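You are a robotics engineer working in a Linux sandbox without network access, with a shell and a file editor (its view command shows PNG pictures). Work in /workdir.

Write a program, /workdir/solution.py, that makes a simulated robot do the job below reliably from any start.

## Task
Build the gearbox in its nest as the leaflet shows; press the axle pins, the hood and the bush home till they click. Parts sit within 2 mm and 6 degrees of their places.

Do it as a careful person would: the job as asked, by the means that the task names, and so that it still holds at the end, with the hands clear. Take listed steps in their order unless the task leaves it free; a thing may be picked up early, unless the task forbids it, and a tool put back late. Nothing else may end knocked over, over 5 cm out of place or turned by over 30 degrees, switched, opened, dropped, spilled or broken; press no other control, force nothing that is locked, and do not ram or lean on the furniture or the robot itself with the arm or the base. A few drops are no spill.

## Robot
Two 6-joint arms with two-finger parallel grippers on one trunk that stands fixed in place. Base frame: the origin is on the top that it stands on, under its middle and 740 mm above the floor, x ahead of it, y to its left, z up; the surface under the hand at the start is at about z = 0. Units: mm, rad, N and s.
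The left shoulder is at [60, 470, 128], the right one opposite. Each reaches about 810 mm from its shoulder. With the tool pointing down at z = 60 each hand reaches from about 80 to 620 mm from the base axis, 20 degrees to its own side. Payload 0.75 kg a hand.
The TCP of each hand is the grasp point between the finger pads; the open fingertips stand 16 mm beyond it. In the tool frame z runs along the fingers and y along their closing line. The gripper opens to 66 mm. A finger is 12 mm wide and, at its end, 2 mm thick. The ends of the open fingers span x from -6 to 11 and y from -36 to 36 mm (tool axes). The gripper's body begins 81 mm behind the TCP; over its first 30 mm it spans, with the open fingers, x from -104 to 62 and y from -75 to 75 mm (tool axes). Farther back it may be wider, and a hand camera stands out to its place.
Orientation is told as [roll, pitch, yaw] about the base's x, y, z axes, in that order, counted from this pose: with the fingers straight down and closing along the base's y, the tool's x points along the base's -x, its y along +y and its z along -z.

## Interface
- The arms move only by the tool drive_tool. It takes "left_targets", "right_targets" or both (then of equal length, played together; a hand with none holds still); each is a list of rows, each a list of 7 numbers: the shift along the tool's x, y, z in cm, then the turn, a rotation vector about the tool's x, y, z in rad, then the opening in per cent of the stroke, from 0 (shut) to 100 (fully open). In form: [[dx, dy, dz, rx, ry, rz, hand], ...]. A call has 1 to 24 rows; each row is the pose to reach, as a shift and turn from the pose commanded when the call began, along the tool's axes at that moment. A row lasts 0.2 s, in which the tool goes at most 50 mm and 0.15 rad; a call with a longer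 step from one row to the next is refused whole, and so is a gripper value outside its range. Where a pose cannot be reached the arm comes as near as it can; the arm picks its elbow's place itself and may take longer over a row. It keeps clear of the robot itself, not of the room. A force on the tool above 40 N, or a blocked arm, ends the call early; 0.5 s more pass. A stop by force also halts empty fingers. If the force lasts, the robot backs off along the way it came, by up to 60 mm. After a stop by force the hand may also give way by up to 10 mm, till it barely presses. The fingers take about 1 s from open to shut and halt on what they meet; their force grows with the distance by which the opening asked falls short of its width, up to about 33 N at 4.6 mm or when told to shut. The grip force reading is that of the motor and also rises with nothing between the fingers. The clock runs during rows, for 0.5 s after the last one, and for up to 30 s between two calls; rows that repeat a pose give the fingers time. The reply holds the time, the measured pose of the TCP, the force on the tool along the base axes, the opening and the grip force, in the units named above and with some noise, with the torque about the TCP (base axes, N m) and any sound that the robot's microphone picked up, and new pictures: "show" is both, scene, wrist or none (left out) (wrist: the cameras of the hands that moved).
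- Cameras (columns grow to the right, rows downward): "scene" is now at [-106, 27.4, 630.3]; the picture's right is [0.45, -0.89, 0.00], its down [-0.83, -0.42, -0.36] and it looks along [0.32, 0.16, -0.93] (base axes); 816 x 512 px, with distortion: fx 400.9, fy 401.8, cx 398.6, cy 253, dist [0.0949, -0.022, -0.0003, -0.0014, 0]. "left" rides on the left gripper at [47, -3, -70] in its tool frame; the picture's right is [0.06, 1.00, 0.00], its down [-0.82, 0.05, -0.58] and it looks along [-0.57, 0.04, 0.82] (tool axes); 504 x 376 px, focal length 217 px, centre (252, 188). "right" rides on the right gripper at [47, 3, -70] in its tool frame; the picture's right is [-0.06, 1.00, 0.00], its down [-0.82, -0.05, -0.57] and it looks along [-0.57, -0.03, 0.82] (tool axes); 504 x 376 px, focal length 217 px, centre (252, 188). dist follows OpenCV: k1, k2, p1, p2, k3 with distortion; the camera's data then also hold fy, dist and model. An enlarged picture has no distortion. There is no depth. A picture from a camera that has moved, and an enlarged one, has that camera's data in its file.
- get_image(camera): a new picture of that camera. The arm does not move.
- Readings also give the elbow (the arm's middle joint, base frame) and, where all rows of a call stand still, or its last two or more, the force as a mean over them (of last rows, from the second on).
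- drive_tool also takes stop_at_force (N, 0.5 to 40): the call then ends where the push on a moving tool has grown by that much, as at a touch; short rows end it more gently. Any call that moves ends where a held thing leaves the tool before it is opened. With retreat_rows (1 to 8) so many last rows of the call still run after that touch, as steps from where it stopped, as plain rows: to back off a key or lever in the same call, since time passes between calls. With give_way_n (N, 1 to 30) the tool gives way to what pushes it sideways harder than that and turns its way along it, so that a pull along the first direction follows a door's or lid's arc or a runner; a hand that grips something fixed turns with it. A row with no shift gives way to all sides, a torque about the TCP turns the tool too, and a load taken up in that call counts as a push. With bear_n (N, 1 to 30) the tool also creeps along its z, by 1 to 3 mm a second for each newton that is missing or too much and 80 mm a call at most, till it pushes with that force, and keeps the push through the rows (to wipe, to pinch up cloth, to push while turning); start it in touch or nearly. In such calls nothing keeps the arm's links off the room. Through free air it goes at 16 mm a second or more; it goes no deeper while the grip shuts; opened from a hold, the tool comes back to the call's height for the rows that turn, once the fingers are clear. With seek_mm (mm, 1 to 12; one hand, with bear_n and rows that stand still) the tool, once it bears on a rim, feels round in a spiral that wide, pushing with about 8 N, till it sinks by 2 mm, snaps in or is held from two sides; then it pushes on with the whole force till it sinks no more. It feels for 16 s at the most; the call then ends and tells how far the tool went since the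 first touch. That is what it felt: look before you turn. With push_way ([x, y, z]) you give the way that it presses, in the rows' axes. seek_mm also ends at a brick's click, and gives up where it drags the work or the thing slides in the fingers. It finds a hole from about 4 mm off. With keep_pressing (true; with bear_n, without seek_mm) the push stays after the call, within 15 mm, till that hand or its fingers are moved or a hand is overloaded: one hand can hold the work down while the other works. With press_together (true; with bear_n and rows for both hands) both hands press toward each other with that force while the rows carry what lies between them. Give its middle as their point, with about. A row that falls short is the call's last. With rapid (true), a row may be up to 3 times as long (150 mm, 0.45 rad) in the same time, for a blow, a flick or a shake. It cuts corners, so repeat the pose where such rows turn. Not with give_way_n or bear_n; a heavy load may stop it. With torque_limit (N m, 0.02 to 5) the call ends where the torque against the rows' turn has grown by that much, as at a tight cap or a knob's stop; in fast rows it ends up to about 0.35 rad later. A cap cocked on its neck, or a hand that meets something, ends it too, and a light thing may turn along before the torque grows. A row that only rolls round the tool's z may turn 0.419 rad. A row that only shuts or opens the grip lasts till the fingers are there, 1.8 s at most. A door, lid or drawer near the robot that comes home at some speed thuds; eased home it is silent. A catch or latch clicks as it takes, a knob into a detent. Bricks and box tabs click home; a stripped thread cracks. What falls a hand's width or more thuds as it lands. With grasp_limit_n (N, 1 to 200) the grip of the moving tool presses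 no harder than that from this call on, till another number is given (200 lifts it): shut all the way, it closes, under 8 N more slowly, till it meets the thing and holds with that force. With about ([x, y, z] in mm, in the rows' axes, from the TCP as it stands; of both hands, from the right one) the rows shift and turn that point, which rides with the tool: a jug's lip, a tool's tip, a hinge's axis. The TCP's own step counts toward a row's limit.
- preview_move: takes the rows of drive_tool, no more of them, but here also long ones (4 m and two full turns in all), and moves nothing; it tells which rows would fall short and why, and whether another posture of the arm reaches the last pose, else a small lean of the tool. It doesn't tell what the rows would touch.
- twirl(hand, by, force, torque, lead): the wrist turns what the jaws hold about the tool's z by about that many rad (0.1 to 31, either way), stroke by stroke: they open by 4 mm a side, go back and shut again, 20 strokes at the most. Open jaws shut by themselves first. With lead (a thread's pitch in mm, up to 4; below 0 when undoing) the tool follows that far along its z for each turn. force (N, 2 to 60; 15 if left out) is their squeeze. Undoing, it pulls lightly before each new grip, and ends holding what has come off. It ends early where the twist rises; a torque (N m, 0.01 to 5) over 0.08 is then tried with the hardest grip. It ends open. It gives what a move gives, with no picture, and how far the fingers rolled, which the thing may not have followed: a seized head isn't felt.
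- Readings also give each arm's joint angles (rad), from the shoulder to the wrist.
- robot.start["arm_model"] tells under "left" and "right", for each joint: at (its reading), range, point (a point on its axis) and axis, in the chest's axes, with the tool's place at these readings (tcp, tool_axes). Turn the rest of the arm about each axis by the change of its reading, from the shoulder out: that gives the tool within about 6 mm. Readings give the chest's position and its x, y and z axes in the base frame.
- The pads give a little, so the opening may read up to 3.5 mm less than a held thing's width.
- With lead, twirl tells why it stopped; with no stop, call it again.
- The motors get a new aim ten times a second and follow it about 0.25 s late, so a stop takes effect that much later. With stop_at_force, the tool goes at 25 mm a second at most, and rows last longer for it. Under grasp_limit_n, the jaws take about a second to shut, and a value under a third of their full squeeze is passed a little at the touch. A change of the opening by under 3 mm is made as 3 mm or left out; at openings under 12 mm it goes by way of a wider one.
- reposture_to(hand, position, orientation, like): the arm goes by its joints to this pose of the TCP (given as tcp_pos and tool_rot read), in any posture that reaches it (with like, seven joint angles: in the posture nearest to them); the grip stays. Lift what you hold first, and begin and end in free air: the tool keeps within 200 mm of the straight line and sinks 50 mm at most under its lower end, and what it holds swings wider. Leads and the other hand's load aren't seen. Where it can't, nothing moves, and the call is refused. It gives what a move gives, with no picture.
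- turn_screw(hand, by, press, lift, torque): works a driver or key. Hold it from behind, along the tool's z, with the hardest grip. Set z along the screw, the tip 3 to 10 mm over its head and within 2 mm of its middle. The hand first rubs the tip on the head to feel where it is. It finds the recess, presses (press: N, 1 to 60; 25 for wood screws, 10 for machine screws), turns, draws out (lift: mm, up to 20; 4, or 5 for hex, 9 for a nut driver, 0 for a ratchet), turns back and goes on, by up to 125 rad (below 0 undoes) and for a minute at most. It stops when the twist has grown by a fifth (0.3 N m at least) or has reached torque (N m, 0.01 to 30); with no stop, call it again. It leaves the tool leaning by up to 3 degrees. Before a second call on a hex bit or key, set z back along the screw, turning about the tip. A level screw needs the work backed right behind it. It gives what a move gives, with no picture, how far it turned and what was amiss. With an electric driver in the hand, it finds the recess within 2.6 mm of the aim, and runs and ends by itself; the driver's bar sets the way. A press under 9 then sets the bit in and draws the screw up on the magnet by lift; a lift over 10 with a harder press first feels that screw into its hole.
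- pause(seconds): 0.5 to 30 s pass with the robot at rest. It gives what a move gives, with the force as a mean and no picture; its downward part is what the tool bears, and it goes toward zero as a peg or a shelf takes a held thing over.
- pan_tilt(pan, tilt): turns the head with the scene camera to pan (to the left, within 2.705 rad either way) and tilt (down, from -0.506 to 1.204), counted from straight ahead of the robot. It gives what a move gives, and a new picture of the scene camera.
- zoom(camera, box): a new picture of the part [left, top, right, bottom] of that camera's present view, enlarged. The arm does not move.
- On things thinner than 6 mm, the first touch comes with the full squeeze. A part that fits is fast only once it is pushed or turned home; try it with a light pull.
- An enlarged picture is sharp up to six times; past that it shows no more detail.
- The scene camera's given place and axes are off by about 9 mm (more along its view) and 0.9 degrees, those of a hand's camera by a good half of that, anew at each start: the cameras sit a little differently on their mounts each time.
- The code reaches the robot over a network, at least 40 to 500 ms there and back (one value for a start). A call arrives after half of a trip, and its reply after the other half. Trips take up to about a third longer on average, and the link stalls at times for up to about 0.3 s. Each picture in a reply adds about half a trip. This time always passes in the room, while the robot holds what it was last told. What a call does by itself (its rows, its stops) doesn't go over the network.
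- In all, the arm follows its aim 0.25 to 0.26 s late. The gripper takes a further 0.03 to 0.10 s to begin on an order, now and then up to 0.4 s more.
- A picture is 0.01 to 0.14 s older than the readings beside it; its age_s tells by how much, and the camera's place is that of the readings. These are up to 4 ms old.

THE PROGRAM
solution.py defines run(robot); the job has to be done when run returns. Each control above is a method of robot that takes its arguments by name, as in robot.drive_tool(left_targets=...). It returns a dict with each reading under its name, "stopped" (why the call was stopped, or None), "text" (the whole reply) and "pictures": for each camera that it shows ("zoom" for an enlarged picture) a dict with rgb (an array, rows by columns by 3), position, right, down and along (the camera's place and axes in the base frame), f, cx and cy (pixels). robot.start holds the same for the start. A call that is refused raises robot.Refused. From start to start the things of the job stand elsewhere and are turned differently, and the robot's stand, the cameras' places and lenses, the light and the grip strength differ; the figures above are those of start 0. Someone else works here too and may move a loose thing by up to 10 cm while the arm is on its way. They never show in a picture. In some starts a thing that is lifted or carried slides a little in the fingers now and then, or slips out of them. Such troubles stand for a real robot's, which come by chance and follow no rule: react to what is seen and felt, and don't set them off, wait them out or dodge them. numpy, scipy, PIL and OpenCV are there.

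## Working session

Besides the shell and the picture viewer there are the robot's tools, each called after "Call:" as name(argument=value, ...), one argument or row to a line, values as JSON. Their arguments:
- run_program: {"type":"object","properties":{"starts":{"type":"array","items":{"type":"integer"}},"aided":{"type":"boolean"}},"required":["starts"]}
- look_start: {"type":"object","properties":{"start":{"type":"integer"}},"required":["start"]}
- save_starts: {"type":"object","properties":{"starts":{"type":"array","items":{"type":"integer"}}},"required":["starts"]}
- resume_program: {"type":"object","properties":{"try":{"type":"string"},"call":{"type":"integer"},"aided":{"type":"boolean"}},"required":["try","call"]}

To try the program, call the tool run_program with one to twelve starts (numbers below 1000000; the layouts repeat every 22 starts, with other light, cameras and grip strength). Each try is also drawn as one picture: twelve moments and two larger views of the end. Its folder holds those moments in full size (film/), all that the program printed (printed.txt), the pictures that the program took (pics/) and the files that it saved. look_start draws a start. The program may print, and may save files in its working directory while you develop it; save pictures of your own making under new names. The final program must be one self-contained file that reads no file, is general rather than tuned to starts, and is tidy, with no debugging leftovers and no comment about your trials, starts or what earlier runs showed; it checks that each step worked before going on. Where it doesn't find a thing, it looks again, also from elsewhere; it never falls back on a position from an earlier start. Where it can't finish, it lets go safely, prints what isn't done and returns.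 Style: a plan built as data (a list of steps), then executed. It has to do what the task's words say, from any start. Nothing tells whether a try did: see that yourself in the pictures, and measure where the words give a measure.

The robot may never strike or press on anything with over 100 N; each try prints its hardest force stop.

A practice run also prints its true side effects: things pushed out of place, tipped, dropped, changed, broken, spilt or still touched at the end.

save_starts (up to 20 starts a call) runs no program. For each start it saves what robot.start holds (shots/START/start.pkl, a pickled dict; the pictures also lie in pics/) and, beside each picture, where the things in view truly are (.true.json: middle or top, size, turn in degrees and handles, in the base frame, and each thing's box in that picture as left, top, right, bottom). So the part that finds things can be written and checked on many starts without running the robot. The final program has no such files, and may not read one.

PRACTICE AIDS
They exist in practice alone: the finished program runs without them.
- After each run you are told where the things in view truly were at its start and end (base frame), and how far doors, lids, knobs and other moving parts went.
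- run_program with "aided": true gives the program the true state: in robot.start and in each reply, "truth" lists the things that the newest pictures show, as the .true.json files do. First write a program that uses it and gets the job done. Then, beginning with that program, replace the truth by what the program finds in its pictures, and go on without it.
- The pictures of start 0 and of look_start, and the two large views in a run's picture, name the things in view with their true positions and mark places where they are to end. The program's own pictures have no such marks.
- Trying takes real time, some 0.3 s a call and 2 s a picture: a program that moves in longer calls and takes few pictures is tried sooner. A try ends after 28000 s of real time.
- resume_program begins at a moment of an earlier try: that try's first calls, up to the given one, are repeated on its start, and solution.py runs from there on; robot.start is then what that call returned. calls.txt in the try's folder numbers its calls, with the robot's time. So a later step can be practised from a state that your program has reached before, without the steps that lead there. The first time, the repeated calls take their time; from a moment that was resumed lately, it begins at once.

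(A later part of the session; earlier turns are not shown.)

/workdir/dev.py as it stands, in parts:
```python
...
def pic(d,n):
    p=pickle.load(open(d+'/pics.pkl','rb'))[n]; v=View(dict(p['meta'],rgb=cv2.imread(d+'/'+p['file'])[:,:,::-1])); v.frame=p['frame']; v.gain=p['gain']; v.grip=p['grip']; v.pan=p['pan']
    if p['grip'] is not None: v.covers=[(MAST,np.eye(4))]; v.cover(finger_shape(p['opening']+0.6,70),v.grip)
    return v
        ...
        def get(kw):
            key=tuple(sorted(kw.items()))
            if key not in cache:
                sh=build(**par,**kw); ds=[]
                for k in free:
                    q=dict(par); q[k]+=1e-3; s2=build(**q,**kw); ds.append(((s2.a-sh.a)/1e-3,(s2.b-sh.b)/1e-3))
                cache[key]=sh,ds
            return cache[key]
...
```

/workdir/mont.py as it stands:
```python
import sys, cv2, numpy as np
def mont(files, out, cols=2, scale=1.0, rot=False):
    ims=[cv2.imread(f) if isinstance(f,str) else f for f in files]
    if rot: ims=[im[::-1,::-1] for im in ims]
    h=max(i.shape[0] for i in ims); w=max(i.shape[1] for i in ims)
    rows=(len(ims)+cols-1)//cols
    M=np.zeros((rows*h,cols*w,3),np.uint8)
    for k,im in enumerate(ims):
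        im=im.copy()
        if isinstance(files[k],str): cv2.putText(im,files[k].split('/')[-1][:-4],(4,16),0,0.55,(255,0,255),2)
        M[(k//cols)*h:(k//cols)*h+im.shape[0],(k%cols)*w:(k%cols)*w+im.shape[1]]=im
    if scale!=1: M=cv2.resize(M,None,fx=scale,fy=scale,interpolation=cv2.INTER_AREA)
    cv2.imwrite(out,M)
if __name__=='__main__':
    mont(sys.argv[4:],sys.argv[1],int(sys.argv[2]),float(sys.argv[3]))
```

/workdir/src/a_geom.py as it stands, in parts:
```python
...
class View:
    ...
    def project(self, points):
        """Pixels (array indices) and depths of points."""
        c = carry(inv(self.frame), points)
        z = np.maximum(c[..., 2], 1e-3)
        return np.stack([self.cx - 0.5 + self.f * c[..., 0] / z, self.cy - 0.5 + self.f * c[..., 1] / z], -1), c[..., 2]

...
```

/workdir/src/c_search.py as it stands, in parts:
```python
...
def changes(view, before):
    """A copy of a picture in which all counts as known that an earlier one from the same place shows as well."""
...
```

View /workdir/v/a.png

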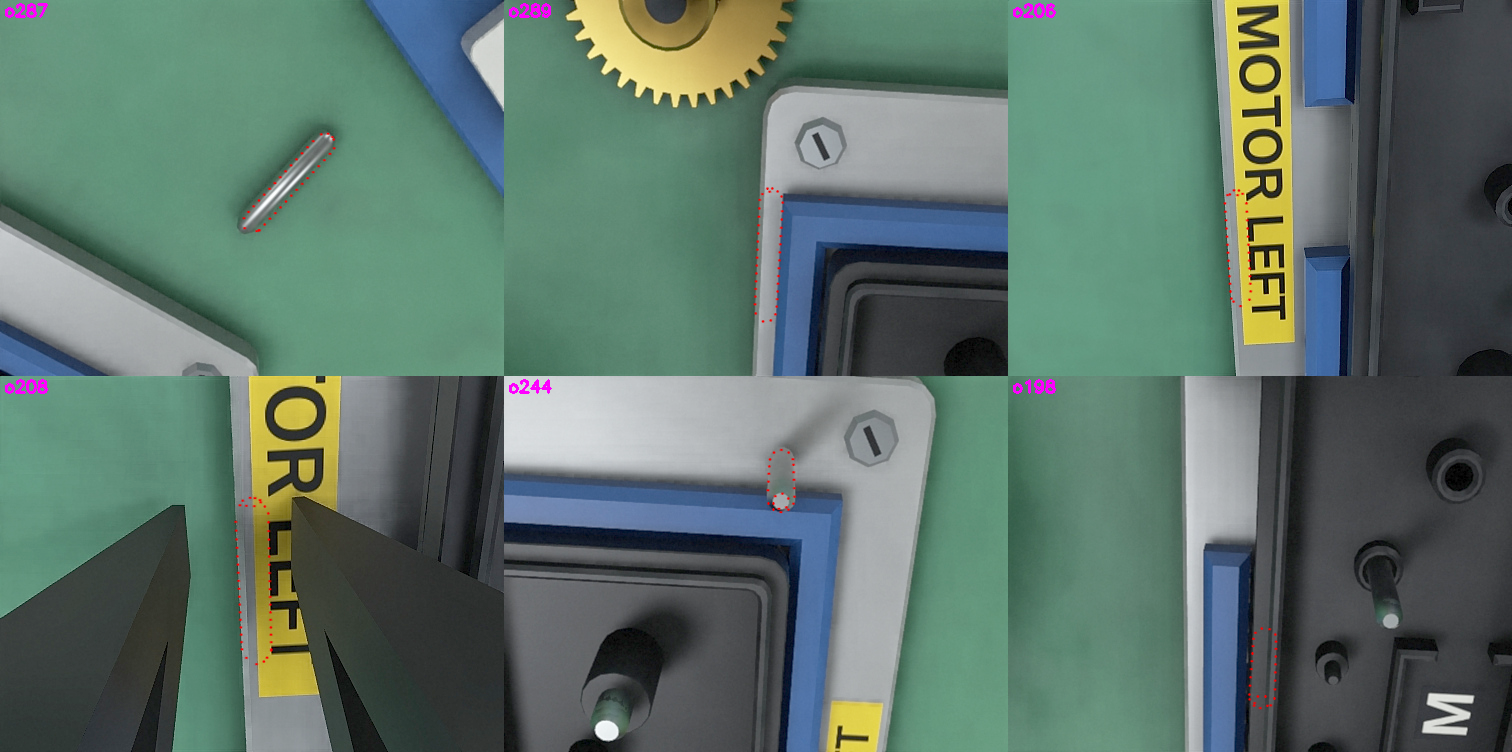

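```bash
cd /workdir; cat src/e_head.py; cat > /tmp/s.py <<'E'
from dev import *
d='runs/041_start15'
P=pickle.load(open(d+'/pics.pkl','rb'))
print([(n,p['pan']) for n,p in enumerate(P) if p['grip'] is None and p['pan'] is not None and os.path.exists(d+'/'+p['file'])])
print([(n,p['pan'],p['file']) for n,p in enumerate(P) if p['grip'] is None][:5], len([1 for p in P if p['grip'] is None]))
E
./r /tmp/s.py
```

```text
# ---------------------------------------------------------------- the head

AREA = np.array([(-280.0, -450.0), (430.0, 450.0)])
HEAD_TILT, DETAIL = 1.204, 1.6


def lens(view):
    """The matrix from directions in the base frame to a view's pixels."""
    return np.array([[view.f, 0, view.cx - 0.5], [0, view.f, view.cy - 0.5], [0, 0, 1]]) @ view.frame[:3, :3].T


def table_places(step, z):
    places = lattice(np.eye(3)[:2], (AREA[1] - AREA[0]) / 2 - 25, (step, step))
    return places + [*AREA.mean(0), z]


class Head:
    def __init__(self, robot):
        self.robot = robot
        self.slants, self.first = {}, {}
        self.covers = [(MAST, np.eye(4))]

    def overview(self, pan):
        """A picture of the top as if taken straight down, put together from enlarged pictures."""
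        whole = View(self.robot.pan_tilt(pan=pan, tilt=HEAD_TILT)["pictures"]["scene"])
        eye, gain = whole.frame[:3, 3], balance(whole)
        rows, columns = (int(n) for n in (AREA[1] - AREA[0]) * DETAIL)
        cy, cx = (AREA[1] - eye[:2]) * DETAIL
        canvas = np.tile((TABLE / gain).astype(np.uint8), (rows, columns, 1))
        top = View(dict(rgb=canvas, f=eye[2] * DETAIL, cx=cx, cy=cy, position=eye, right=(0, -1, 0), down=(-1, 0, 0), along=(0, 0, -1)))
        size, pixels = np.array([whole.width, whole.height]), whole.project(table_places(30, 0))[0]
        for corner in lattice(np.eye(2), (1, 1), (1, 1)) * 0.32 + 0.32:
            low, high = corner * size, (corner + 0.36) * size
            if ((pixels > low) & (pixels < high)).all(1).sum() > 3:
                tile = View(self.robot.zoom(camera="scene", box=[int(v) for v in np.r_[low, high]])["pictures"]["zoom"])
                warp = lens(top) @ np.linalg.inv(lens(tile))
                cv2.warpPerspective(tile.rgb, warp, (columns, rows), top.rgb, borderMode=cv2.BORDER_TRANSPARENT)
        top.pan, top.camera, top.gain, top.covers = pan, whole.frame, gain, self.covers
        if self.slants:
            top.frame = top.camera @ self.slants[min(self.slants, key=lambda p: abs(p - pan))] @ inv(top.camera) @ top.read
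        self.first.setdefault(pan, top)
        note_view(top)  #dev
        return top

    def align(self, view, seen, true):
        """Learns how the camera sits on its mount from a level thing whose true pose is known."""
        fix = levelled(true) @ inv(levelled(seen))
        self.slants[view.pan] = inv(view.camera) @ fix @ view.camera
        view.frame = fix @ view.read


def find_leaflet(views):
    """Where the leaflet stands: the place with the most paper inside its outline and the most bare top outside it."""
    foot = [(0, y, 3, 1, 0, 0) for y in np.linspace(-200, 200, 24)]
    sides = [(-z / math.tan(LEAFLET_SLOPE), s * 210, z, 0, s, 0) for z in np.linspace(10, 150, 12) for s in (1, -1)]
    rim = np.array(foot + sides)
    shifts = lattice(np.eye(3)[:2], (90, 330), (4, 5)) + [-110, 0, 0]
    maps = [(view, likeness(view, PAPER, 2), agreement(view, TABLE, 0.8, 0.15)) for view in views]
    fits = []
    for yaw in np.radians(np.arange(-12, 13, 1.5)):
        inner, outer = (carry(flat_pose(0, 0, 0, yaw), rim[:, :3] + d * rim[:, 3:])[None] + shifts[:, None] for d in (-4, 5))
        score = sum((view.lookup(paper, inner) * view.lookup(bare, outer)).mean(1) for view, paper, bare in maps)
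        fits.append(Fit(flat_pose(*shifts[np.argmax(score)], yaw), score.max()))
    return best_of(fits)Traceback (most recent call last):
  File "/tmp/s.py", line 4, in <module>
    print([(n,p['pan']) for n,p in enumerate(P) if p['grip'] is None and p['pan'] is not None and os.path.exists(d+'/'+p['file'])])
                                                   ~^^^^^^^^
KeyError: 'grip'
```

```bash
cd /workdir; cat exp/devlog.py | head -60; cat > /tmp/s.py <<'E'
from dev import *
d='runs/041_start15'
P=pickle.load(open(d+'/pics.pkl','rb'))
print([(n,p.get('pan')) for n,p in enumerate(P) if p.get('pan') is not None])
E
./r /tmp/s.py
```

```text
import pickle, time, json, traceback
LOG=[];PICS=[];FITS=[]
def strip(r):
    return {k:v for k,v in r.items() if k not in('pictures','truth','arm_model')}
_out=open('out.txt','w')
def say(*a):
    print(*[np.round(x,2) if isinstance(x,(np.ndarray,float)) else x for x in a],file=_out,flush=True)
note=say
np.set_printoptions(suppress=True,linewidth=200)
DEG=np.array([1,1,1,57.3,57.3,57.3])
_view_init=View.__init__
def _vi(s,picture):
    _view_init(s,picture); s.n=len(PICS)
    PICS.append(dict(file=f'p{s.n:03d}.jpg',meta={a:b for a,b in picture.items() if a!='rgb'},log=len(LOG)))
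View.__init__=_vi
def note_view(v):
    cv2.imwrite(PICS[v.n]['file'],v.rgb[:,:,::-1],[cv2.IMWRITE_JPEG_QUALITY,97,cv2.IMWRITE_JPEG_SAMPLING_FACTOR,cv2.IMWRITE_JPEG_SAMPLING_FACTOR_444])
    PICS[v.n].update(frame=v.frame,gain=v.gain,grip=getattr(v,'grip',None),q=getattr(v,'q',None),pan=getattr(v,'pan',None))
_look=Hand.look
def _lk(s,*a):
    v=_look(s,*a); note_view(v); PICS[v.n].update(opening=s.opening,side=s.side); return v
Hand.look=_lk
class Spy:
    def __init__(s,robot): s.robot=robot; s.start=robot.start; s.Refused=robot.Refused; s.n=0
    def __getattr__(s,name):
        f=getattr(s.robot,name)
        def call(**k):
            r=f(**k); s.n+=1; LOG.append(dict(call=name,args=k,r=strip(r)))
            if r.get('stopped') or r.get('heard') or 'out of reach' in r['text']: say('   !',s.n,name,str(r.get('stopped'))[:110],r.get('heard'),[l[:150] for l in r['text'].split('\n') if 'out of reach' in l])
            return r
        return call
def mark(tag,views,items):
    FITS.append(dict(tag=tag,views=[(v.n,v.frame.copy()) for v in views],items=[(n,T.copy()) for n,T in items]))
def save():
    pickle.dump(LOG,open('log.pkl','wb')); pickle.dump(PICS,open('pics.pkl','wb')); pickle.dump(FITS,open('fits.pkl','wb'))
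_run=run
def run(robot):
    spy=Spy(robot)
    try: _run(spy)
    except BaseException: say(traceback.format_exc()); raise
    finally: say('== end call',spy.n,'cpu',time.process_time()); save()
[(3, 0.55), (13, -0.55), (47, 0.55), (57, -0.55), (77, 0.55), (87, -0.55), (97, 0.55), (107, -0.55), (123, 0.55), (133, -0.55), (170, 0.55), (180, -0.55), (210, 0.55), (220, -0.55), (261, 0.55), (271, -0.55), (293, 0.55), (303, -0.55), (325, 0.55), (335, -0.55)]
```

```bash
cd /workdir; cat > /tmp/s.py <<'E'
from dev import *
d='runs/041_start15'
ims=[]
for a,b in ((77,261),(87,271)):
    A,B=pic(d,a),pic(d,b)
    ga,gb=[cv2.cvtColor(np.ascontiguousarray(v.rgb),cv2.COLOR_RGB2GRAY).astype(np.float32) for v in (A,B)]
    print(a,b,cv2.phaseCorrelate(ga,gb), A.gain,B.gain)
    k=changes(B,A).known
    u,v=B.project(np.array([[130,60,0.]]))[0][0].astype(int)
    sl=np.s_[max(0,v-130):v+130,max(0,u-250):u+250]
    ims+=[A.rgb[sl][:,:,::-1],B.rgb[sl][:,:,::-1],np.repeat((255*k[sl]).astype(np.uint8)[...,None],3,2)]
mont([np.ascontiguousarray(i) for i in ims],'v/a.png',3)
E
./r /tmp/s.py
```

```text
77 261 ((0.14821210454033462, -0.21111166679690996), 0.8656509546586025) [1.11 1.11 1.13] [1.11 1.11 1.13]
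87 271 ((-0.12121815470993624, -0.0455210721295316), 0.9181742638717463) [1.14 1.13 1.16] [1.14 1.13 1.16]
```

View /workdir/v/a.png

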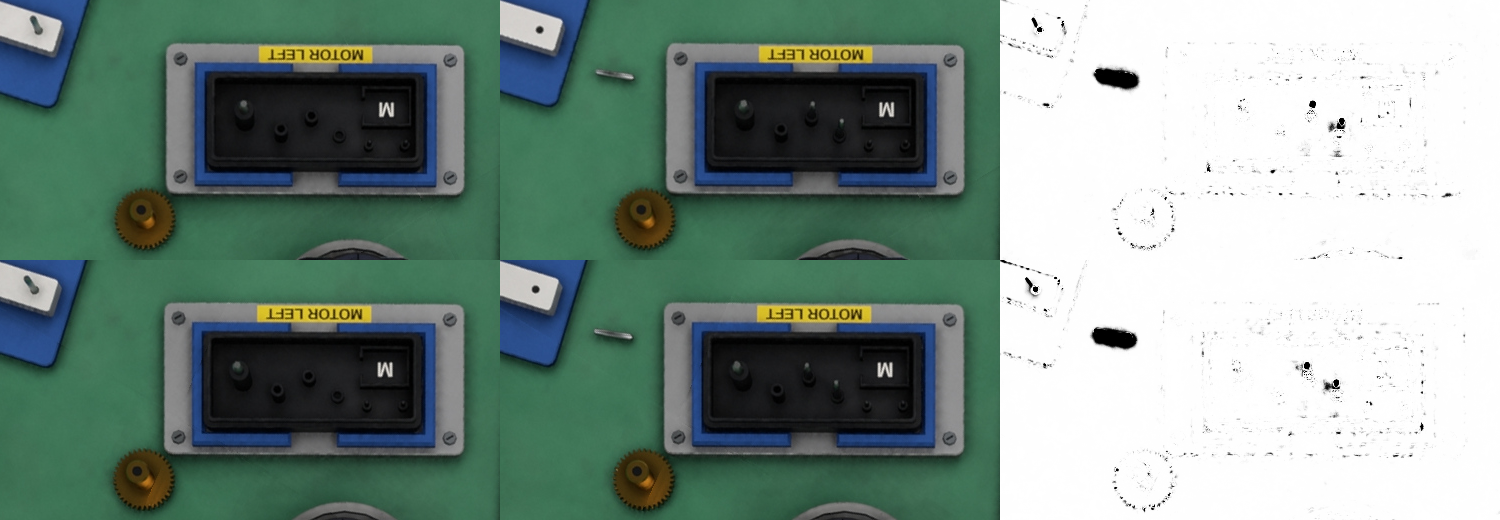

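```bash
cd /workdir; for f in runs/*/out.txt; do if ! grep -q "DROP" $f; then grep -H "SETBACK" $f; fi; done | grep -v "^runs/0[01]" | sed 's/runs\///; s/\/out.txt:SETBACK//' | uniq -c | cut -c1-110 | tail -70; ls runs | grep -v "^0[01]" | wc -l
```

```text
      1 033_start11 the output gear slipped out of the fingers
      1 033_start11 the bush slipped out of the fingers
      1 033_start11 the pin 2 slipped out of the fingers
      1 033_start15 the pin 1 slipped out of the fingers
      1 033_start15 the motor slipped out of the fingers
      1 033_start15 the driver board slipped out of the fingers
      1 033_start15 the white gear slipped out of the fingers
      1 033_start15 the yellow gear slipped out of the fingers
      1 033_start15 the red gear slipped out of the fingers
      1 033_start15 the output gear slipped out of the fingers
      1 033_start15 the bush slipped out of the fingers
      1 033_start15 the pin 2 slipped out of the fingers
      1 033_start17 the pin 1 slipped out of the fingers
      1 033_start17 the motor slipped out of the fingers
      1 033_start17 the driver board slipped out of the fingers
      1 033_start17 the white gear slipped out of the fingers
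      1 033_start17 the yellow gear slipped out of the fingers
      1 033_start17 the red gear slipped out of the fingers
      1 033_start17 the output gear slipped out of the fingers
      1 033_start17 the bush slipped out of the fingers
      1 033_start17 the pin 2 slipped out of the fingers
      1 033_start20 the pin 1 slipped out of the fingers
      1 033_start20 the motor slipped out of the fingers
      1 033_start20 the driver board slipped out of the fingers
      1 033_start20 the white gear slipped out of the fingers
      1 033_start20 the yellow gear slipped out of the fingers
      1 033_start20 the red gear is not where it was
      1 033_start20 the output gear slipped out of the fingers
      1 033_start20 the bush slipped out of the fingers
      1 033_start20 the pin 2 slipped out of the fingers
      1 033_start3 the pin 1 slipped out of the fingers
      1 033_start3 the motor slipped out of the fingers
      1 033_start3 the driver board slipped out of the fingers
      1 033_start3 the white gear slipped out of the fingers
      1 033_start3 the yellow gear slipped out of the fingers
      1 033_start3 the red gear slipped out of the fingers
      1 033_start3 the output gear slipped out of the fingers
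      1 033_start3 the bush slipped out of the fingers
      1 033_start3 the pin 2 slipped out of the fingers
      1 033_start4 the pin 1 slipped out of the fingers
      1 033_start4 the motor slipped out of the fingers
      1 033_start4 the driver board slipped out of the fingers
      1 033_start4 the white gear slipped out of the fingers
      1 033_start4 the yellow gear slipped out of the fingers
      1 033_start4 the red gear slipped out of the fingers
      1 033_start4 the output gear slipped out of the fingers
      1 033_start4 the bush slipped out of the fingers
      1 033_start4 the pin 2 slipped out of the fingers
      1 035_start15 the white gear slipped out of the fingers
      1 035_start3 the motor is nowhere to be seen
      1 035_start3 the fingers missed the motor
      1 035_start3 the motor has moved
      3 035_start3 the fingers missed the driver board
      1 035_start3 the left hand cannot reach there
      1 036_start114 the driver board is not where it was
      1 036_start116 the pin 2 is not in its seat
      7 036_start116 no pin is left in the rack
      1 036_start122 the fingers missed the output gear
      1 036_start122 the output gear slipped out of the fingers
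      1 036_start129 the housing slipped out of the fingers
      7 039_start117 no hand can take the motor as it lies
      1 039_start118 the fingers missed the red gear
      1 039_start118 the hood slipped out of the fingers
      7 039_start123 no hand can take the housing as it lies
      1 039_start124 the driver board has moved
      1 039_start125 the motor has moved
      1 040_start132 the motor is not where it was
      1 040_start133 the output gear is not where it was
      1 040_start134 the yellow gear does not go home
      1 040_start141 the bush is not where it was
111
```

```bash
cd /workdir; sed -n 75,293p src/d_arm.py
```

```text
    """One arm, steered in joint space against the play that friction gives each joint."""

    def __init__(self, robot, side, ear):
        self.robot, self.side, self.ear = robot, side, ear
        self.chain = Chain(robot.start["arm_model"][side], np.array(robot.start["chest position"]))
        self.offsets, self.bias = np.zeros(6), np.zeros(6)
        self.jaws = STROKE
        self.take(robot.start)
        self.aim = self.q.copy()
        self.play = PLAY.copy()
        self.doubt = np.tile(np.diag([0.01 ** 2, 0.002 ** 2]), (6, 1, 1))

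    def take(self, reply):
        self.reply = reply
        tool = Rotation.from_euler("xyz", reply[self.side + "_tool_rot"]).as_matrix() @ TOOL_DOWN
        self.q = np.array(reply[self.side + "_joint angles"])[JOINTS]
        self.told = pose(reply[self.side + "_tcp_pos"], tool) @ TCP_TO_TIP
        self.sense(pose(self.told[:3, 3] + self.bias[:3] + tool @ self.bias[3:], tool))
        self.opening = float(reply[self.side + "_opening"])
        self.force = np.array(reply[self.side + "_wrist_force"], float)
        self.ear.hear(reply)

    def sense(self, read):
        solved = self.chain.solve(read, self.q)
        self.q = self.q if solved is None else solved

    @property
    def grip(self):
        """Where the grip frame truly is, as far as the calibration tells."""
        return self.chain.forward(self.q + self.offsets)[0]

    def angles_along(self, poses, margin=0.0):
        """Readings that put the grip at each pose in turn, each joint by a margin inside its range."""
        q, out = self.q + self.offsets, []
        low, high = np.minimum(self.chain.range[:, 0] + margin, self.q - 0.01), np.maximum(self.chain.range[:, 1] - margin, self.q + 0.01)
        for target in poses:
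            q = self.chain.solve(target, q)
            if q is None or np.any(q - self.offsets < low) or np.any(q - self.offsets > high):
                raise Setback("the %s hand cannot reach there" % self.side)
            out.append(q - self.offsets)
        return out

    def rows_for(self, aims, opening):
        back, rows, last = inv(self.chain.forward(self.aim)[0] @ inv(TCP_TO_TIP)), [], np.zeros(3)
        for aim in aims:
            tool = back @ self.chain.forward(aim)[0] @ inv(TCP_TO_TIP)
            short = turn_of(tool[:3, :3])
            last = min(short, short - 2 * math.pi * unit(short), key=lambda way: norm(way - last))
            rows.append([float(v) for v in np.r_[tool[:3, 3] / 10, last, 100 * min(opening / STROKE, 1)]])
        return {self.side + "_targets": rows}

    def send(self, aims):
        """Plays joint aims as rows; returns whether all of them ran."""
        fine, last = [], self.aim
        for aim in aims:
            step = gap(self.chain.forward(aim)[0], self.chain.forward(last)[0])
            parts = int(max(norm(step[:3]) / 44, norm(step[3:]) / 0.14, np.abs(aim - last).max() / 0.2)) + 1
            fine += [last + (aim - last) * k / parts for k in range(1, parts + 1)]
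            last = aim
        for first in range(0, len(fine), 20):
            batch = fine[first:first + 20]
            reply = self.robot.drive_tool(**self.rows_for(batch, self.jaws))
            self.take(reply)
            self.doubt[:, 0, 0] += np.square(0.01 * np.abs(batch[-1] - self.aim).max() + 0.0004)
            short = re.search(r"out of reach.*?row (\d+).*?short by ([\d.]+)", reply["text"])
            if reply["stopped"]:
                self.aim = self.q.copy()
            elif short:
                before, last = ([self.aim] + batch)[int(short[1]) - 1:int(short[1]) + 1]
                step = norm(gap(self.chain.forward(last)[0], self.chain.forward(before)[0])[:3])
                self.aim = last + (before - last) * min(float(short[2]) / (step + 0.1), 1)
            else:
                self.aim = batch[-1]
                continue
            self.doubt[:] = np.diag([0.012 ** 2, 0.002 ** 2])
            return False
        return True

    def leading(self, path):
        """Aims that lead the joints along a path of readings, each ahead of it by the joint's play."""
        aims, side, mark = [], np.zeros(6), self.q.copy()
        for q in path:
            moved = np.abs(q - mark) > 0.0003
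            side = np.where(moved, np.sign(q - mark), side)
            mark = np.where(moved, q, mark)
            aims.append(q + SAG + self.play * side)
        return aims, side

    def follow(self, path, keep=()):
        """Runs along a path and comes to rest, learning the joints' sag and play; joints in keep hold their aims."""
        aims, side = self.leading(path)
        before, kept = self.q, np.isin(np.arange(6), keep)
        if not self.send([np.where(kept, self.aim, aim) for aim in aims + aims[-1:] + [path[-1] + SAG]]):
            return False
        for j in np.flatnonzero(~kept):
            way = side[j] or np.sign(self.q[j] - before[j]) * (abs(self.q[j] - before[j]) > 0.005)
            if way:
                seen = np.array([1.0, way])
                gain = self.doubt[j] @ seen / (seen @ self.doubt[j] @ seen + JITTER[j] ** 2)
                surprise = np.clip(path[-1][j] - self.q[j] + self.play[j] * (side[j] - way), -0.03, 0.03)
                self.aim[j] -= gain[0] * surprise
                self.play[j] = np.clip(self.play[j] + gain[1] * surprise, 0.4 * PLAY[j], 2.0 * PLAY[j])
                self.doubt[j] -= np.outer(gain, seen @ self.doubt[j])
                self.doubt[j] += np.diag([0.0003 ** 2, 0.0001 ** 2])
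        return True

    def line(self, target, pace=30.0):
        """A straight move of the grip; pace in mm a row."""
        return self.follow(self.angles_along(steps(self.grip, target, pace)))

    def rise(self, height, pace=12.0):
        goal = raised(self.grip, height)
        for _ in range(3):
            try:
                self.line(goal, pace)
            except Setback:
                self.sink(self.grip[2, 3] - goal[2, 3])
            if self.grip[2, 3] > goal[2, 3] - 7:
                return

    def levers(self, point=np.zeros(3)):
        """How a point that rides with the grip moves with each joint."""
        end, jac = self.chain.forward(self.q + self.offsets)
        jac[:3] += np.cross(jac[3:].T, end[:3, :3] @ point).T
        return jac

    def miss(self, target, point, above=0.0):
        """The step onto the shoulder's arc through a pose, so high above that pose; with its change by joint."""
        jac, shear = self.levers(point), np.eye(6)
        shear[[0, 1, 3, 4], 2] = -jac[[0, 1, 3, 4], SHOULDER] / jac[2, SHOULDER]
        return shear @ gap(target @ pose(point), self.grip @ pose(point)) + above * np.eye(6)[2], shear @ jac

    def trim(self, miss, jac, within, keep):
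        """One correction by as few joints as will do."""
        scale = 1 / np.array(within)[[0, 0, 1, 2, 2, 3]]
        miss, jac = miss * scale, jac * scale[:, None]
        jolt = np.square(jac * JITTER).sum(0)
        best, least = None, np.inf
        for joints in JOINT_SETS:
            step = np.linalg.lstsq(jac[:, joints], miss, rcond=None)[0]
            cost = np.square(miss - jac[:, joints] @ step).sum() + 0.5 * jolt[joints].sum()
            if cost < least and not np.isin(joints, keep).any():
                best, least = (joints, step), cost
        q = self.q.copy()
        q[best[0]] += 0.85 * best[1]
        return self.follow([q], keep)

    def settle(self, target, within, point=np.zeros(3), above=0.0, tries=6, keep=()):
        """Trims till a point that rides with the grip is within (across, upward, tilt, yaw) of its place."""
        for left in range(tries, -1, -1):
            miss, jac = self.miss(target, point, above)
            note("      settle", miss * DEG, *keep[:1])  #dev
            if all(np.array([norm(miss[:2]), abs(miss[2]), norm(miss[3:5]), abs(miss[5])]) < within):
                return True
            if not left or not self.trim(miss, jac, within, keep):
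                return False

    def steer(self, target, within, point=np.zeros(3)):
        """Trims sideways only, by the base and the wrist's pitch."""
        return self.settle(target, (within, 50, 1, 1), point, tries=4, keep=(1, 2, 3, 5))

    def close_in(self, target, point):
        """Steers, and creeps down, in turn, till a point that rides with the grip is just above its place."""
        for _ in range(5):
            self.steer(target, 0.35, point)
            height = -self.miss(target, point)[0][2]
            if height < 2.7:
                return
            self.creep(min(2.2, height - 1.8))

    def sink(self, depth):
        """Goes down, or up, by the shoulder alone, which strays least; what is in the way is only touched lightly."""
        step = -depth / self.levers()[2, SHOULDER] * np.eye(6)[SHOULDER]
        rows = int(abs(depth) / 2.5) + 1
        aims = self.leading([self.q + step * k / rows for k in range(1, rows + 1)])[0]
        return self.send(aims + aims[-1:])

    def creep(self, depth, plumb=False):
        """Moves the shoulder's aim on downward; with plumb, the wrist's pitch makes up for the arc."""
        jac, aim = self.levers(), self.aim.copy()
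        step = -depth / jac[2, SHOULDER]
        aim[SHOULDER] = max(aim[SHOULDER], (self.q + SAG + 0.8 * self.play)[SHOULDER]) + step
        if plumb:
            bend = -0.8 * step * (jac[:2, SHOULDER] @ jac[:2, WRIST]) / (jac[:2, WRIST] @ jac[:2, WRIST])
            aim[[BASE, WRIST]] = (self.q + SAG)[[BASE, WRIST]] + [0, bend + 0.6 * self.play[WRIST] * np.sign(bend)]
        return self.send([(self.aim + aim) / 2, aim, aim])

    def creep_to(self, level, slack, plumb=False):
        """Creeps down till the grip is at a level, or has fallen short by slack mm against something."""
        short = 0.0
        while self.grip[2, 3] > level + 0.5 and short < slack:
            before = self.grip[2, 3]
            step = min(3.5, before - level)
            if not self.creep(step, plumb):
                return
            short = max(0.0, short + step - (before - self.grip[2, 3]))
            note("      creep", step, before - self.grip[2, 3], self.grip[:2, 3])  #dev

    def wiggle(self, radius):
        """Circles sideways about the present aim, by the base and the wrist's pitch."""
        joints, aims = [BASE, WRIST], []
        swing = radius / np.linalg.norm(self.levers()[:2, joints], axis=0) + PLAY[joints]
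        for a in np.arange(12) * math.pi / 6:
            aims.append(self.aim.copy())
            aims[-1][joints] += swing * [math.sin(a), math.sin(3 * a)]
        return self.send(aims + [self.aim])

    def press(self, force):
        """Adds the joint deflections that push down with a force, and leaves the push on."""
        bend = -force * self.levers()[2] / STIFFNESS
        last = self.q + SAG + bend + self.play * np.sign(bend) * (np.abs(bend) > self.play / 2)
        return self.send([self.aim + (last - self.aim) * min(k / 4, 1) for k in range(1, 7)])

    def relax(self):
        return self.send([self.q + SAG])

    def set_jaws(self, opening):
        self.jaws = opening
        self.send([self.aim])
```

```bash
cd /workdir; grep -H "SETBACK.*slipped" runs/*/out.txt | grep -v "^runs/03[345]\|^runs/041" | sed 's/runs\///; s/\/out.txt:SETBACK//' | cut -c1-70; grep -l DROP runs/*/out.txt | cut -c6-8 | uniq | tr '\n' ' '; cat src/h_grasp.py src/f_parts.py src/e_hand.py
```

```text
025_start90 the motor slipped out of the fingers
028_start104 the red gear slipped out of the fingers
028_start99 the housing slipped out of the fingers
032_start11 the motor slipped out of the fingers
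032_start11 the yellow gear slipped out of the fingers
032_start11 the output gear slipped out of the fingers
032_start11 the bush slipped out of the fingers
032_start15 the motor slipped out of the fingers
032_start15 the white gear slipped out of the fingers
032_start15 the yellow gear slipped out of the fingers
032_start15 the bush slipped out of the fingers
032_start3 the housing slipped out of the fingers
032_start3 the driver board slipped out of the fingers
032_start3 the red gear slipped out of the fingers
032_start4 the housing slipped out of the fingers
032_start4 the yellow gear slipped out of the fingers
036_start122 the output gear slipped out of the fingers
036_start129 the housing slipped out of the fingers
039_start118 the hood slipped out of the fingers
032 041 

# ---------------------------------------------------------------- choosing how to take a part

LEANS = np.arange(-7, 6) * 0.17
BULK = np.vstack([
    box_points((-33, 28), (-75, 75), (-115, -97), (5, 13, 2)),
    box_points((30, 59), (-12, 12), (-112, -95), (4, 3, 2)),
    box_points((-106, -60), (-24, 24), (-160, -125), (5, 5, 3)),
])


class Grasp:
    """How a hand takes a part, and the pose of the grip, seat, that puts it where it is to go.

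    In the part's frame, pick is the grip's pose round the part as it lies, hold the one that the shut jaws
    will give, and way leads from there into the open.
    """

    def __init__(self, hand, hold, pick, way, width, opening, seat, cost):
        self.hand, self.hold, self.pick, self.way = hand, hold, pick, way
        self.width, self.opening, self.seat, self.cost = width, opening, seat, cost
        self.upright = unit(way)[2] > 0.999


def cruising(grip, load=np.zeros((0, 3))):
    """The grip raised till it and its load pass over everything on the top."""
    return raised(grip, max(0.0, CRUISE - min([grip[2, 3], *carry(grip, load)[:, 2]])))


def crowding(grips, opening, clutter):
    """A cost for fingertips that come near to the top or to other things."""
    tips = placed(grips, np.vstack([finger_points(o, (2.5, 4.5, 7, 10, 14, 18, 23), 6) for o in (opening, opening - 4)]))
    near = np.minimum(clutter.query(tips, distance_upper_bound=4)[0], tips[..., 2] - 1).min(1)
    return np.square(np.maximum(3.5 - near, 0))


def stooping(grips, opening, clutter):
    """The same for the rest of a hand that leans far over."""
    points = placed(grips, np.vstack([finger_points(opening, range(30, 91, 6), 6), BULK]))
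    near = np.minimum(clutter.query(points, distance_upper_bound=12)[0], points[..., 2] - 2).min(1)
    return np.where(near > 5, np.square(np.maximum(12 - near, 0) / 3), np.inf)


def jaw_span(points, slack):
    """Where the two pads, made larger by slack, meet points given in the grip frame."""
    x, y, depth = points.T
    between = (depth < slack) & (x < 5 - 0.19 * depth + slack) & (x > 0.343 * depth - 5 - slack)
    y, toe = y[between], 0.1 * np.minimum(depth[between], 0)
    return np.array([(y - toe).min(initial=99), (y + toe).max(initial=-99)])


def pinches(part, clutter):
    """Grips round a part however it lies, as (pose, width, cost): the best for each way that the fingers may point."""
    centre = carry(part.pose, part.shape.middle)
    cloud, out = carry(part.pose, part.shape.cloud()) - centre, []
    axes = np.c_[circle(1), np.zeros(24)] if part.round else np.vstack([np.eye(3), -np.eye(3)])
    for closing in axes @ part.pose[:3, :3].T:
        side = unit(np.cross(UP, closing))
        for lean in LEANS if abs(closing[2]) < (0.14 if part.round else 0.45) else []:
            rot, found = np.c_[side, closing, np.cross(side, closing)] @ turn((0, lean, 0)), []
            points = cloud @ rot
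            for tip in lattice(np.eye(3)[[0, 2]], (9, 9), (3, 1.5)):
                core, least, most = (jaw_span(points - tip, slack) for slack in (-3, -1.5, 1.5))
                width = most[1] - most[0]
                if np.abs(most - least).sum() < 1.2 and 3 < width < STROKE - 7:
                    grip = pose(centre + rot @ (tip + [0, most.mean(), 0]), rot)
                    found.append((grip, width, norm(tip) / 5 + min(np.abs(most - core).sum(), 3) + 3 * crowding([grip], width + 9, clutter)[0]))
            out += sorted(found, key=lambda pinch: pinch[2])[:1]
    return out


class Planner:
    def __init__(self, robot, hands, room):
        self.robot, self.hands, self.room = robot, hands, room
        self.misses = []

    def strain(self, hand, grips, opening, floor=32.0):
        """How awkward each pose of the grip is for the arm; infinite where there is no room for it."""
        grips = np.array(grips)
        clear = np.min([self.room.clearance(grips + pose(height * UP) - np.eye(4), opening, floor=floor) for height in (0, 25, 55)], 0)
        reach = np.linalg.norm(placed(grips, np.array([[0, 0, -200.0]]))[:, 0, :2] - hand.base, axis=1)
        twists = np.abs([twist(hand, grip) for grip in grips])
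        cost = np.square(np.maximum(20 - clear, 0) / 5) + np.square(np.maximum(reach - 500, 0) / 25)
        cost += np.square(np.arccos(-np.maximum(grips[:, 2, 2], -1)) / 0.4) + 0.3 * twists ** 2 + (twists / 2.6) ** 8
        return np.where((clear > 2) & (reach < 600) & (twists < 2.95), cost, np.inf)

    def effort(self, hand, grip, opening):
        """A cost for the way to a pose and a little round it: infinite out of reach, high with a nearly straight wrist."""
        try:
            way = self.room.route(hand, cruising(hand.grip), cruising(grip), opening, np.zeros((0, 3)))
            way += [raised(cruising(grip), 20)] + [nudged(grip, np.r_[x, y, 0, 0, 0, 0.02 * x]) for x, y in ((0, 0), (3, 0), (0, 3), (-3, 0), (0, -3))]
            path = hand.angles_along(way, 0.06)
            bend, rows = min(q[WRIST] for q in path), hand.rows_for(path[:-7:len(path) // 17 + 1] + path[-7:], opening)
            if bend > 0.15 and "fall short" not in self.robot.preview_move(**rows)["text"]:
                return np.interp(bend, (0.15, 0.3, 0.6), (40, 10, 0))
        except (Setback, self.robot.Refused):
            pass
        return np.inf

    def easiest(self, options, where, most=60):
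        """The grasp of least cost that the arm reaches, on a thing in this pose."""
        best, least, efforts = None, np.inf, {}
        for grasp in options:
            grasp.cost += 6 * sum(norm(gap(where @ grasp.pick, missed) / [10, 10, 10, 0.15, 0.15, 0.15]) < 1 for missed in self.misses)
        for grasp in sorted(options, key=lambda option: option.cost)[:most]:
            for grip in [where @ grasp.pick] + [grasp.seat] * (grasp.seat is not None):
                key = (grasp.hand.side, grip.round(2).tobytes())
                if grasp.cost < least and key not in efforts:
                    efforts[key] = self.effort(grasp.hand, grip, grasp.opening)
                grasp.cost += efforts.get(key, 0)
            if grasp.cost < least:
                best, least = grasp, grasp.cost
        return best

    def choose(self, part, clutter, seat=None, hands=None):
        """The easiest grasp of a part among the clutter; with a seat, one that also serves to put it there."""
        options, turns = [], part.turns()
        way = (min(part.shape.high[2] - part.hold, 10) + 4) * UP
        rolls = (0,) if part.round or part.long else (0, -0.17, 0.17, -0.3, 0.3)
        for hold, cost in part.holds():
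            picks = [(t @ hold, t @ hold @ pose(rot=turn((roll, 0, 0)))) for t in turns for roll in rolls]
            takes = [part.pose @ pick for _, pick in picks]
            puts = [None] if seat is None else [seat @ t @ hold for t in turns]
            near_take = 1.5 * crowding(takes, part.opening, clutter) + np.tile(np.square(np.array(rolls) / 0.13), len(turns))
            near_put = 0 if seat is None else (1.5 if part.round else 0.2) * crowding(puts, part.width + 5, clutter)
            for hand in hands or self.hands:
                taking = near_take + self.strain(hand, takes, part.opening)
                putting = np.zeros(1) if seat is None else near_put + self.strain(hand, puts, part.width + 5)
                options += [Grasp(hand, *picks[i], way, part.width, part.opening, puts[j], cost + taking[i] + putting[j])
                            for i in np.argsort(taking)[:3] for j in np.argsort(putting)[:3]]
        return self.easiest(options, part.pose)

    def upending(self, part, clutter, place):
        """The grasp that sets a fallen part down at a place as near to upright as a hand can turn it."""
        turnings, options = [], []
        for grip, width, cost in pinches(part, clutter):
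            hold, cost = inv(part.pose) @ grip, cost + stooping([grip], width + 9, clutter)[0]
            for lean in LEANS if np.isfinite(cost) else []:
                put = pitched(downward((0, 0, 0), 0), lean)
                where = put @ inv(hold)
                rest = -carry(where, part.shape.cloud())[:, 2].min()
                height = max(rest, 2 + 5 * abs(math.sin(lean)), 11 - carry(put, BULK)[:, 2].min())
                fault = np.interp(tilt_of(where), (0.2, 0.7, math.pi), (0, 3, 76)) + 0.15 * (height - rest)
                fault += (carry(where, part.shape.middle)[2] + rest) / 5
                turnings.append((hold, width, raised(put, height), cost + fault))
        for hold, width, put, cost in sorted(turnings, key=lambda turning: turning[3])[:80]:
            grips = np.array([part.pose @ hold] + [flat_pose(*place, yaw) @ put for yaw in np.arange(12) * math.pi / 6])
            near, way = stooping(grips[1:], width + 9, clutter), -min(part.shape.radius + 6, 26) * hold[:3, 2]
            for hand in self.hands:
                outward = grips[:, :2, 2] * unit(grips[:, :2, 3] - hand.base)
                strain = self.strain(hand, grips, width + 9, -20) + 8 * np.square(outward.sum(1))
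                putting = near + strain[0] + 0.3 * strain[1:]
                options += [Grasp(hand, hold, hold, way, width, width + 9, grips[1 + j], cost + putting[j]) for j in np.argsort(putting)[:3]]
        return self.easiest(options, part.pose, 200)

    def vantage(self, place):
        """A hand, and a pose of its grip from which its camera overlooks a place."""
        options = []
        for hand in self.hands:
            for back in (10, 50, 90):
                grips = [downward((*place[:2], CRUISE + 10), yaw) @ pose((back, 0, 0)) for yaw in np.arange(12) * math.pi / 6]
                options += [Grasp(hand, grip, grip, UP, 0, STROKE, None, cost + back / 20) for grip, cost in zip(grips, self.strain(hand, grips, STROKE))]
        return self.easiest(options, np.eye(4))


# ---------------------------------------------------------------- the parts and their seats


class Part:
    """A part, how it is held and where it goes; poses of seats are in the housing's frame.

    hold is the height of the fingertips on the part and width the opening that it gives. symmetry is how many
    turns of the part look alike (0 for a plain round one). Heights over the seat: at gates the part passes
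    something loosely, at entry it meets its fit, and below catch it is surely in it. on names what it rests on.
    """

    def __init__(self, name, shape, seat, hold, width, symmetry, entry, catch, gates=(), click=False, on=None, rest=3.0, lean=0.63):
        self.name, self.shape, self.seat, self.hold, self.width = name, shape, pose(seat), hold, width
        self.symmetry, self.entry, self.catch, self.gates = symmetry, entry, catch, gates
        self.click, self.on, self.rest, self.lean = click, on, rest, lean
        self.round, self.gear = symmetry not in (1, 2), symmetry > 2
        self.pin = self.racked = name.startswith("pin")
        self.long = shape.radius > 50
        self.opening = min(STROKE, width + 13)
        self.span = min(90, 2 * shape.radius + 22)
        self.pose = self.fell = None
        self.felt = np.inf
        self.placed = self.clicked = self.seated = False

    def turns(self):
        """The turns about its axis that leave the part as it is."""
        count = 24 if self.round else self.symmetry
        return [flat_pose(0, 0, 0, 2 * math.pi * k / count) for k in range(count)]

    def holds(self):
        """Poses of the grip on the part, each with how awkward it is."""
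        out = []
        for shift in (0, -7, 7, -25, 25, -42, 42) if self.long else (0,):
            height = max(self.hold, 4.8) if abs(shift) > 7 else self.hold
            for pitch in np.arange(-3, 4) * 0.21:
                for yaw in (0,) if self.round else (0, math.pi / self.symmetry):
                    if abs(pitch) <= self.lean + 0.01:
                        grip = pitched(downward((shift, 0, height + 4.5 * abs(math.sin(pitch))), yaw), pitch)
                        out.append((grip, 1.5 * abs(pitch / self.lean) + abs(shift) / 15 + 1.5 * (abs(shift) > 7)))
        return out

    def top(self, pinched):
        """The part as fingertips meet it that press on its top, or pinch it just below."""
        top = copy.copy(self)
        top.hold, top.lean = self.shape.high[2] - pinched, 0.42
        top.opening = self.opening - 4 if pinched else 0.0 if self.pin else min(self.width - 6.5, 40)
        if self.name == "housing":
            top.hold, top.opening = RIM + 1.8, self.width - 8
        return top

    def outline(self):
        """Points that bound the part."""
        return box_points(*zip(self.shape.low, self.shape.high), (7 if self.long else 2, 3, 2))


def make_parts():
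    parts = [
        Part("housing", housing_shape(), (0, 0, 0), 2.5, 57.8, 1, 5.9, 2.6),
        Part("motor", motor_shape(), (*POCKET, FLOOR), 7.5, 20.0, 1, 5.6, 2.5),
        Part("driver board", driver_shape(), np.mean(STUDS, 0), 6.0, 12.1, 2, 5.1, 2.5),
        Part("output gear", output_gear_shape(), OUTPUT, 9.0, 14.0, 36, 8.4, 4.5),
        Part("hood", hood_shape(), (0, 0, RIM), 8.0, 58.0, 1, 2.0, 3.2, (14.8,), click=True),
        Part("bush", bush_shape(), (*OUTPUT[:2], RIM + HOOD_HEIGHT - 2.5), 4.5, 25.0, 0, 13.1, 3.5, click=True, on="hood", lean=0.42),
    ]
    gears = [("white gear", 26, WHITE), ("yellow gear", 28, YELLOW), ("red gear", 30, RED)]
    for k, ((x, y, z), (name, teeth, colour)) in enumerate(zip(AXLES, gears)):
        pin, depth, free = "pin %d" % (k + 1), z - FLOOR, FLOOR + 24 - z
        parts.append(Part(pin, PIN, (x, y, FLOOR), 15.5, 4.0, 0, depth, 0.75 * depth - 0.5, click=True, lean=0.42))
        parts.append(Part(name, gear_shape(teeth, colour), (x, y, z), 4.8, 13.0, teeth, free, free - 3.5, on=pin, rest=13.0, lean=0.42))
    return {part.name: part for part in parts}


# ---------------------------------------------------------------- hands with their cameras

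OFFSET_SPREAD = np.array([0.03, 0.02, 0.02, 0.06, 0.04, 0.04])


def downward(place, yaw):
    """The grip's pose with the fingers straight down and its camera looking along yaw."""
    return pose(place, turn((0, 0, yaw)) @ TOOL_DOWN)


def pitched(grip, pitch):
    return grip @ pose(rot=turn((0, pitch, 0)))


def in_axes(t, *sigmas):
    """Information of errors that are independent along and about the axes of a pose."""
    rot = np.kron(np.eye(2), t[:3, :3])
    return rot @ spread(*sigmas) @ rot.T


class Hand(Arm):
    def __init__(self, robot, side, ear):
        super().__init__(robot, side, ear)
        self.sign = 1 if side == "left" else -1
        self.base = np.array([60.0, 470.0 * self.sign])
        self.home = downward((300, 300 * self.sign, 200), -0.6 * self.sign)
        self.load = self.held = self.grasp = None
        self.sightings = []
        view = View(robot.start["pictures"][side])
        self.nominal = self.mount = inv(self.told) @ view.read
        self.pairs = [(0.2 * np.eye(6), np.zeros(6))]
        view.frame = self.mount
        fingers, home = finger_shape(self.opening), np.eye(4)
        guesses = sweep(fingers, [home], lattice(np.eye(3), (19.5, 19.5, 19.5), (1.5, 1.5, 1.5)), view, 3)
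        fit = best_of(refine(fingers, g, [view], spread(9, 9, 9, 0.01, 0.01, 0.01), anchor=home) for g in guesses)
        self.mount = inv(fit.pose) @ self.mount
        self.whole, self.gain = view, balance(view)

    def send(self, aims):
        done = super().send(aims)
        if self.load is not None and not self.fills(self.grasp.width):
            part, where = self.load, self.grip @ self.held
            self.load, part.pose, part.fell = None, None, where[:3, 3]
            raise Setback("the %s slipped out of the fingers" % part.name)
        return done

    def fills(self, width):
        """Whether the shut jaws have something of this width between them."""
        return max(width - 4.5, 1.2) < self.opening < width + 1.5

    def burden(self):
        """Points that bound what the hand holds, in the grip frame."""
        return np.zeros((0, 3)) if self.load is None else carry(self.held, self.load.outline())

    def look(self, point=None, span=None):
        """A picture from the hand: all of it, or enlarged to show span mm round a point."""
        if point is None:
            reply = self.robot.get_image(camera=self.side)
        else:
            whole = self.whole
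            whole.frame = self.grip @ self.mount
            pixel, depth = whole.project(point)
            size = np.array([whole.width, whole.height])
            box = np.round(size * np.clip(span * whole.f / depth / whole.height, 1 / 6, 1))
            corner = np.round(np.clip(pixel - box / 2, 0, size - box))
            reply = self.robot.zoom(camera=self.side, box=[int(v) for v in np.r_[corner, corner + box]])
        view = View(reply["pictures"][self.side if point is None else "zoom"])
        self.ear.hear(reply)
        self.reconcile(view.read @ inv(self.nominal))
        self.gain = balance(view) if self.gain is None else self.gain
        view.grip, view.q, view.gain = self.grip, self.q, self.gain
        view.frame = view.grip @ self.mount
        view.covers = [(MAST, np.eye(4))]
        view.cover(finger_shape(self.opening + 0.6, 70), view.grip)
        return view

    def reconcile(self, read):
        """Takes the pose that came with a picture, and learns how far the readings of the TCP lie off such poses."""
        self.pairs.append((np.c_[np.eye(3), read[:3, :3]], read[:3, 3] - self.told[:3, 3]))
        self.bias = np.linalg.lstsq(*(np.concatenate(column) for column in zip(*self.pairs)), rcond=None)[0]
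        self.sense(read)

    def looks(self, point, span):
        return [self.look(), self.look(point, span)]


def calibrate(hands, nest):
    """Fits each arm's joint offsets, and the nest's pose, to all sightings of the nest."""

    def misses(x):
        where = flat_pose(*x[12:])
        out = [x[:12] / np.tile(OFFSET_SPREAD, 2), gap(where, nest)[[0, 1, 2, 5]] / [12, 12, 1.5, 0.05]]
        for hand, offsets in zip(hands, (x[:6], x[6:12])):
            for q, seen in hand.sightings:
                out.append(gap(hand.chain.forward(q + offsets)[0] @ seen, where) / [0.5, 0.5, 0.5, 0.008, 0.008, 0.004])
        return np.concatenate(out)

    start = np.r_[hands[0].offsets, hands[1].offsets, nest[:3, 3], yaw_of(nest)]
    x = least_squares(misses, start, loss="soft_l1", f_scale=2.0, x_scale="jac").x
    hands[0].offsets, hands[1].offsets = x[:6], x[6:12]
    return flat_pose(*x[12:])
```

```bash
cd /workdir; grep -n "def mask" -A12 src/a_geom.py; grep -n "def lookup" -A8 src/a_geom.py;  grep -n "def placed" -A4 src/a_geom.py; grep -n "^PIN\|^RACK\|NEST_FLOOR =\|FLOOR,\? " src/c_models.py | head; grep -n "def pin_shape" -A6 src/c_models.py; grep -n "def nest_shape" -A14 src/c_models.py; cat exp/ed.py
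```

```text
268:    def mask(self, quads):
269-        """Ones where the faces show."""
270-        mask, (pixels, depths) = np.zeros(self.hidden.shape, np.uint8), self.project(quads)
271-        for corners in pixels[depths.min(1) > 2]:
272-            cv2.fillConvexPoly(mask, np.round(corners).astype(np.int32), 1)
273-        return mask
274-
275-    def cover(self, shape, where):
276-        """Notes a thing that stands in front of all else."""
277-        self.covers = self.covers + [(shape, where)]
278-        self.hidden = self.hidden | (self.mask(carry(where, shape.quads)) > 0)
279-
280-    def clear(self, points, others=()):
263:    def lookup(self, image, points):
264-        """The values that a map of this picture's size has where the points show."""
265-        cells, shown = self.cells(points)
266-        return image[cells] * shown
267-
268-    def mask(self, quads):
269-        """Ones where the faces show."""
270-        mask, (pixels, depths) = np.zeros(self.hidden.shape, np.uint8), self.project(quads)
271-        for corners in pixels[depths.min(1) > 2]:
10:FLOOR = 2.5
15:NEST_FLOOR, RIM, HOOD_HEIGHT = 8.0, 9.7, 20.3
44:    return shape.decal(oblong(70, 10, 0, 0, -44.4), NEST_FLOOR + 0.2, YELLOW).done()
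63:    return shape.decal(letter * [4.5, 4.4] + [-44.4, -8.7], FLOOR, WHITE).done()
66:def pin_shape():
67-    return Shape().lathe([(1.15, 0), (2, 1.45), (2, 22.55), (1.15, 24)], STEEL, sides=16, soft=(1, 2)).done()
68-
69-
70-def rack_shape():
71-    shape = Shape()
72-    outline = oblong(94.3, 20.1, 2.2, steps=2)
36:def nest_shape():
37-    shape = Shape()
38-    plate = oblong(183.4, 92.8, 5, 0, -5)
39-    shape.loft([(plate, 0), (plate, NEST_FLOOR)], GREY)
40-    section = [(0, NEST_FLOOR), (0, 12), (1.9, 13.9), (6.1, 13.9), (8, 12), (8, NEST_FLOOR)]
41-    for s in (1, -1):
42-        corners = [(14, -29.4, 0, -1), (66.4, -29.4, 1, -1), (66.4, 29.4, 1, 1), (14, 29.4, 0, 1)]
43-        wall(shape, s * np.array(corners), section, BLUE)
44-    return shape.decal(oblong(70, 10, 0, 0, -44.4), NEST_FLOOR + 0.2, YELLOW).done()
45-
46-
47-def housing_shape():
48-    shape = Shape()
49-    rim = [(0, 0), (0, RIM), (2.85, RIM), (2.85, 11.5), (4.5, 11.5), (4.5, FLOOR)]
50-    shape.loft([(oblong(132 - 2 * d, 57.8 - 2 * d, max(5 - d, 0.8), steps=3), z) for d, z in rim], BLACK, mute=(2, 3, 4))
def sub(path, *pairs):
    path='/workdir/src/'+path; s=open(path).read()
    for a,b in zip(pairs[::2],pairs[1::2]):
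        assert s.count(a)==1,(path,s.count(a),a)
        s=s.replace(a,b)
    open(path,'w').write(s)
def between(path,a,b,new):
    path='/workdir/src/'+path; s=open(path).read(); i=s.index(a); j=s.index(b,i) if b else len(s)
    open(path,'w').write(s[:i]+new+s[j:])
```

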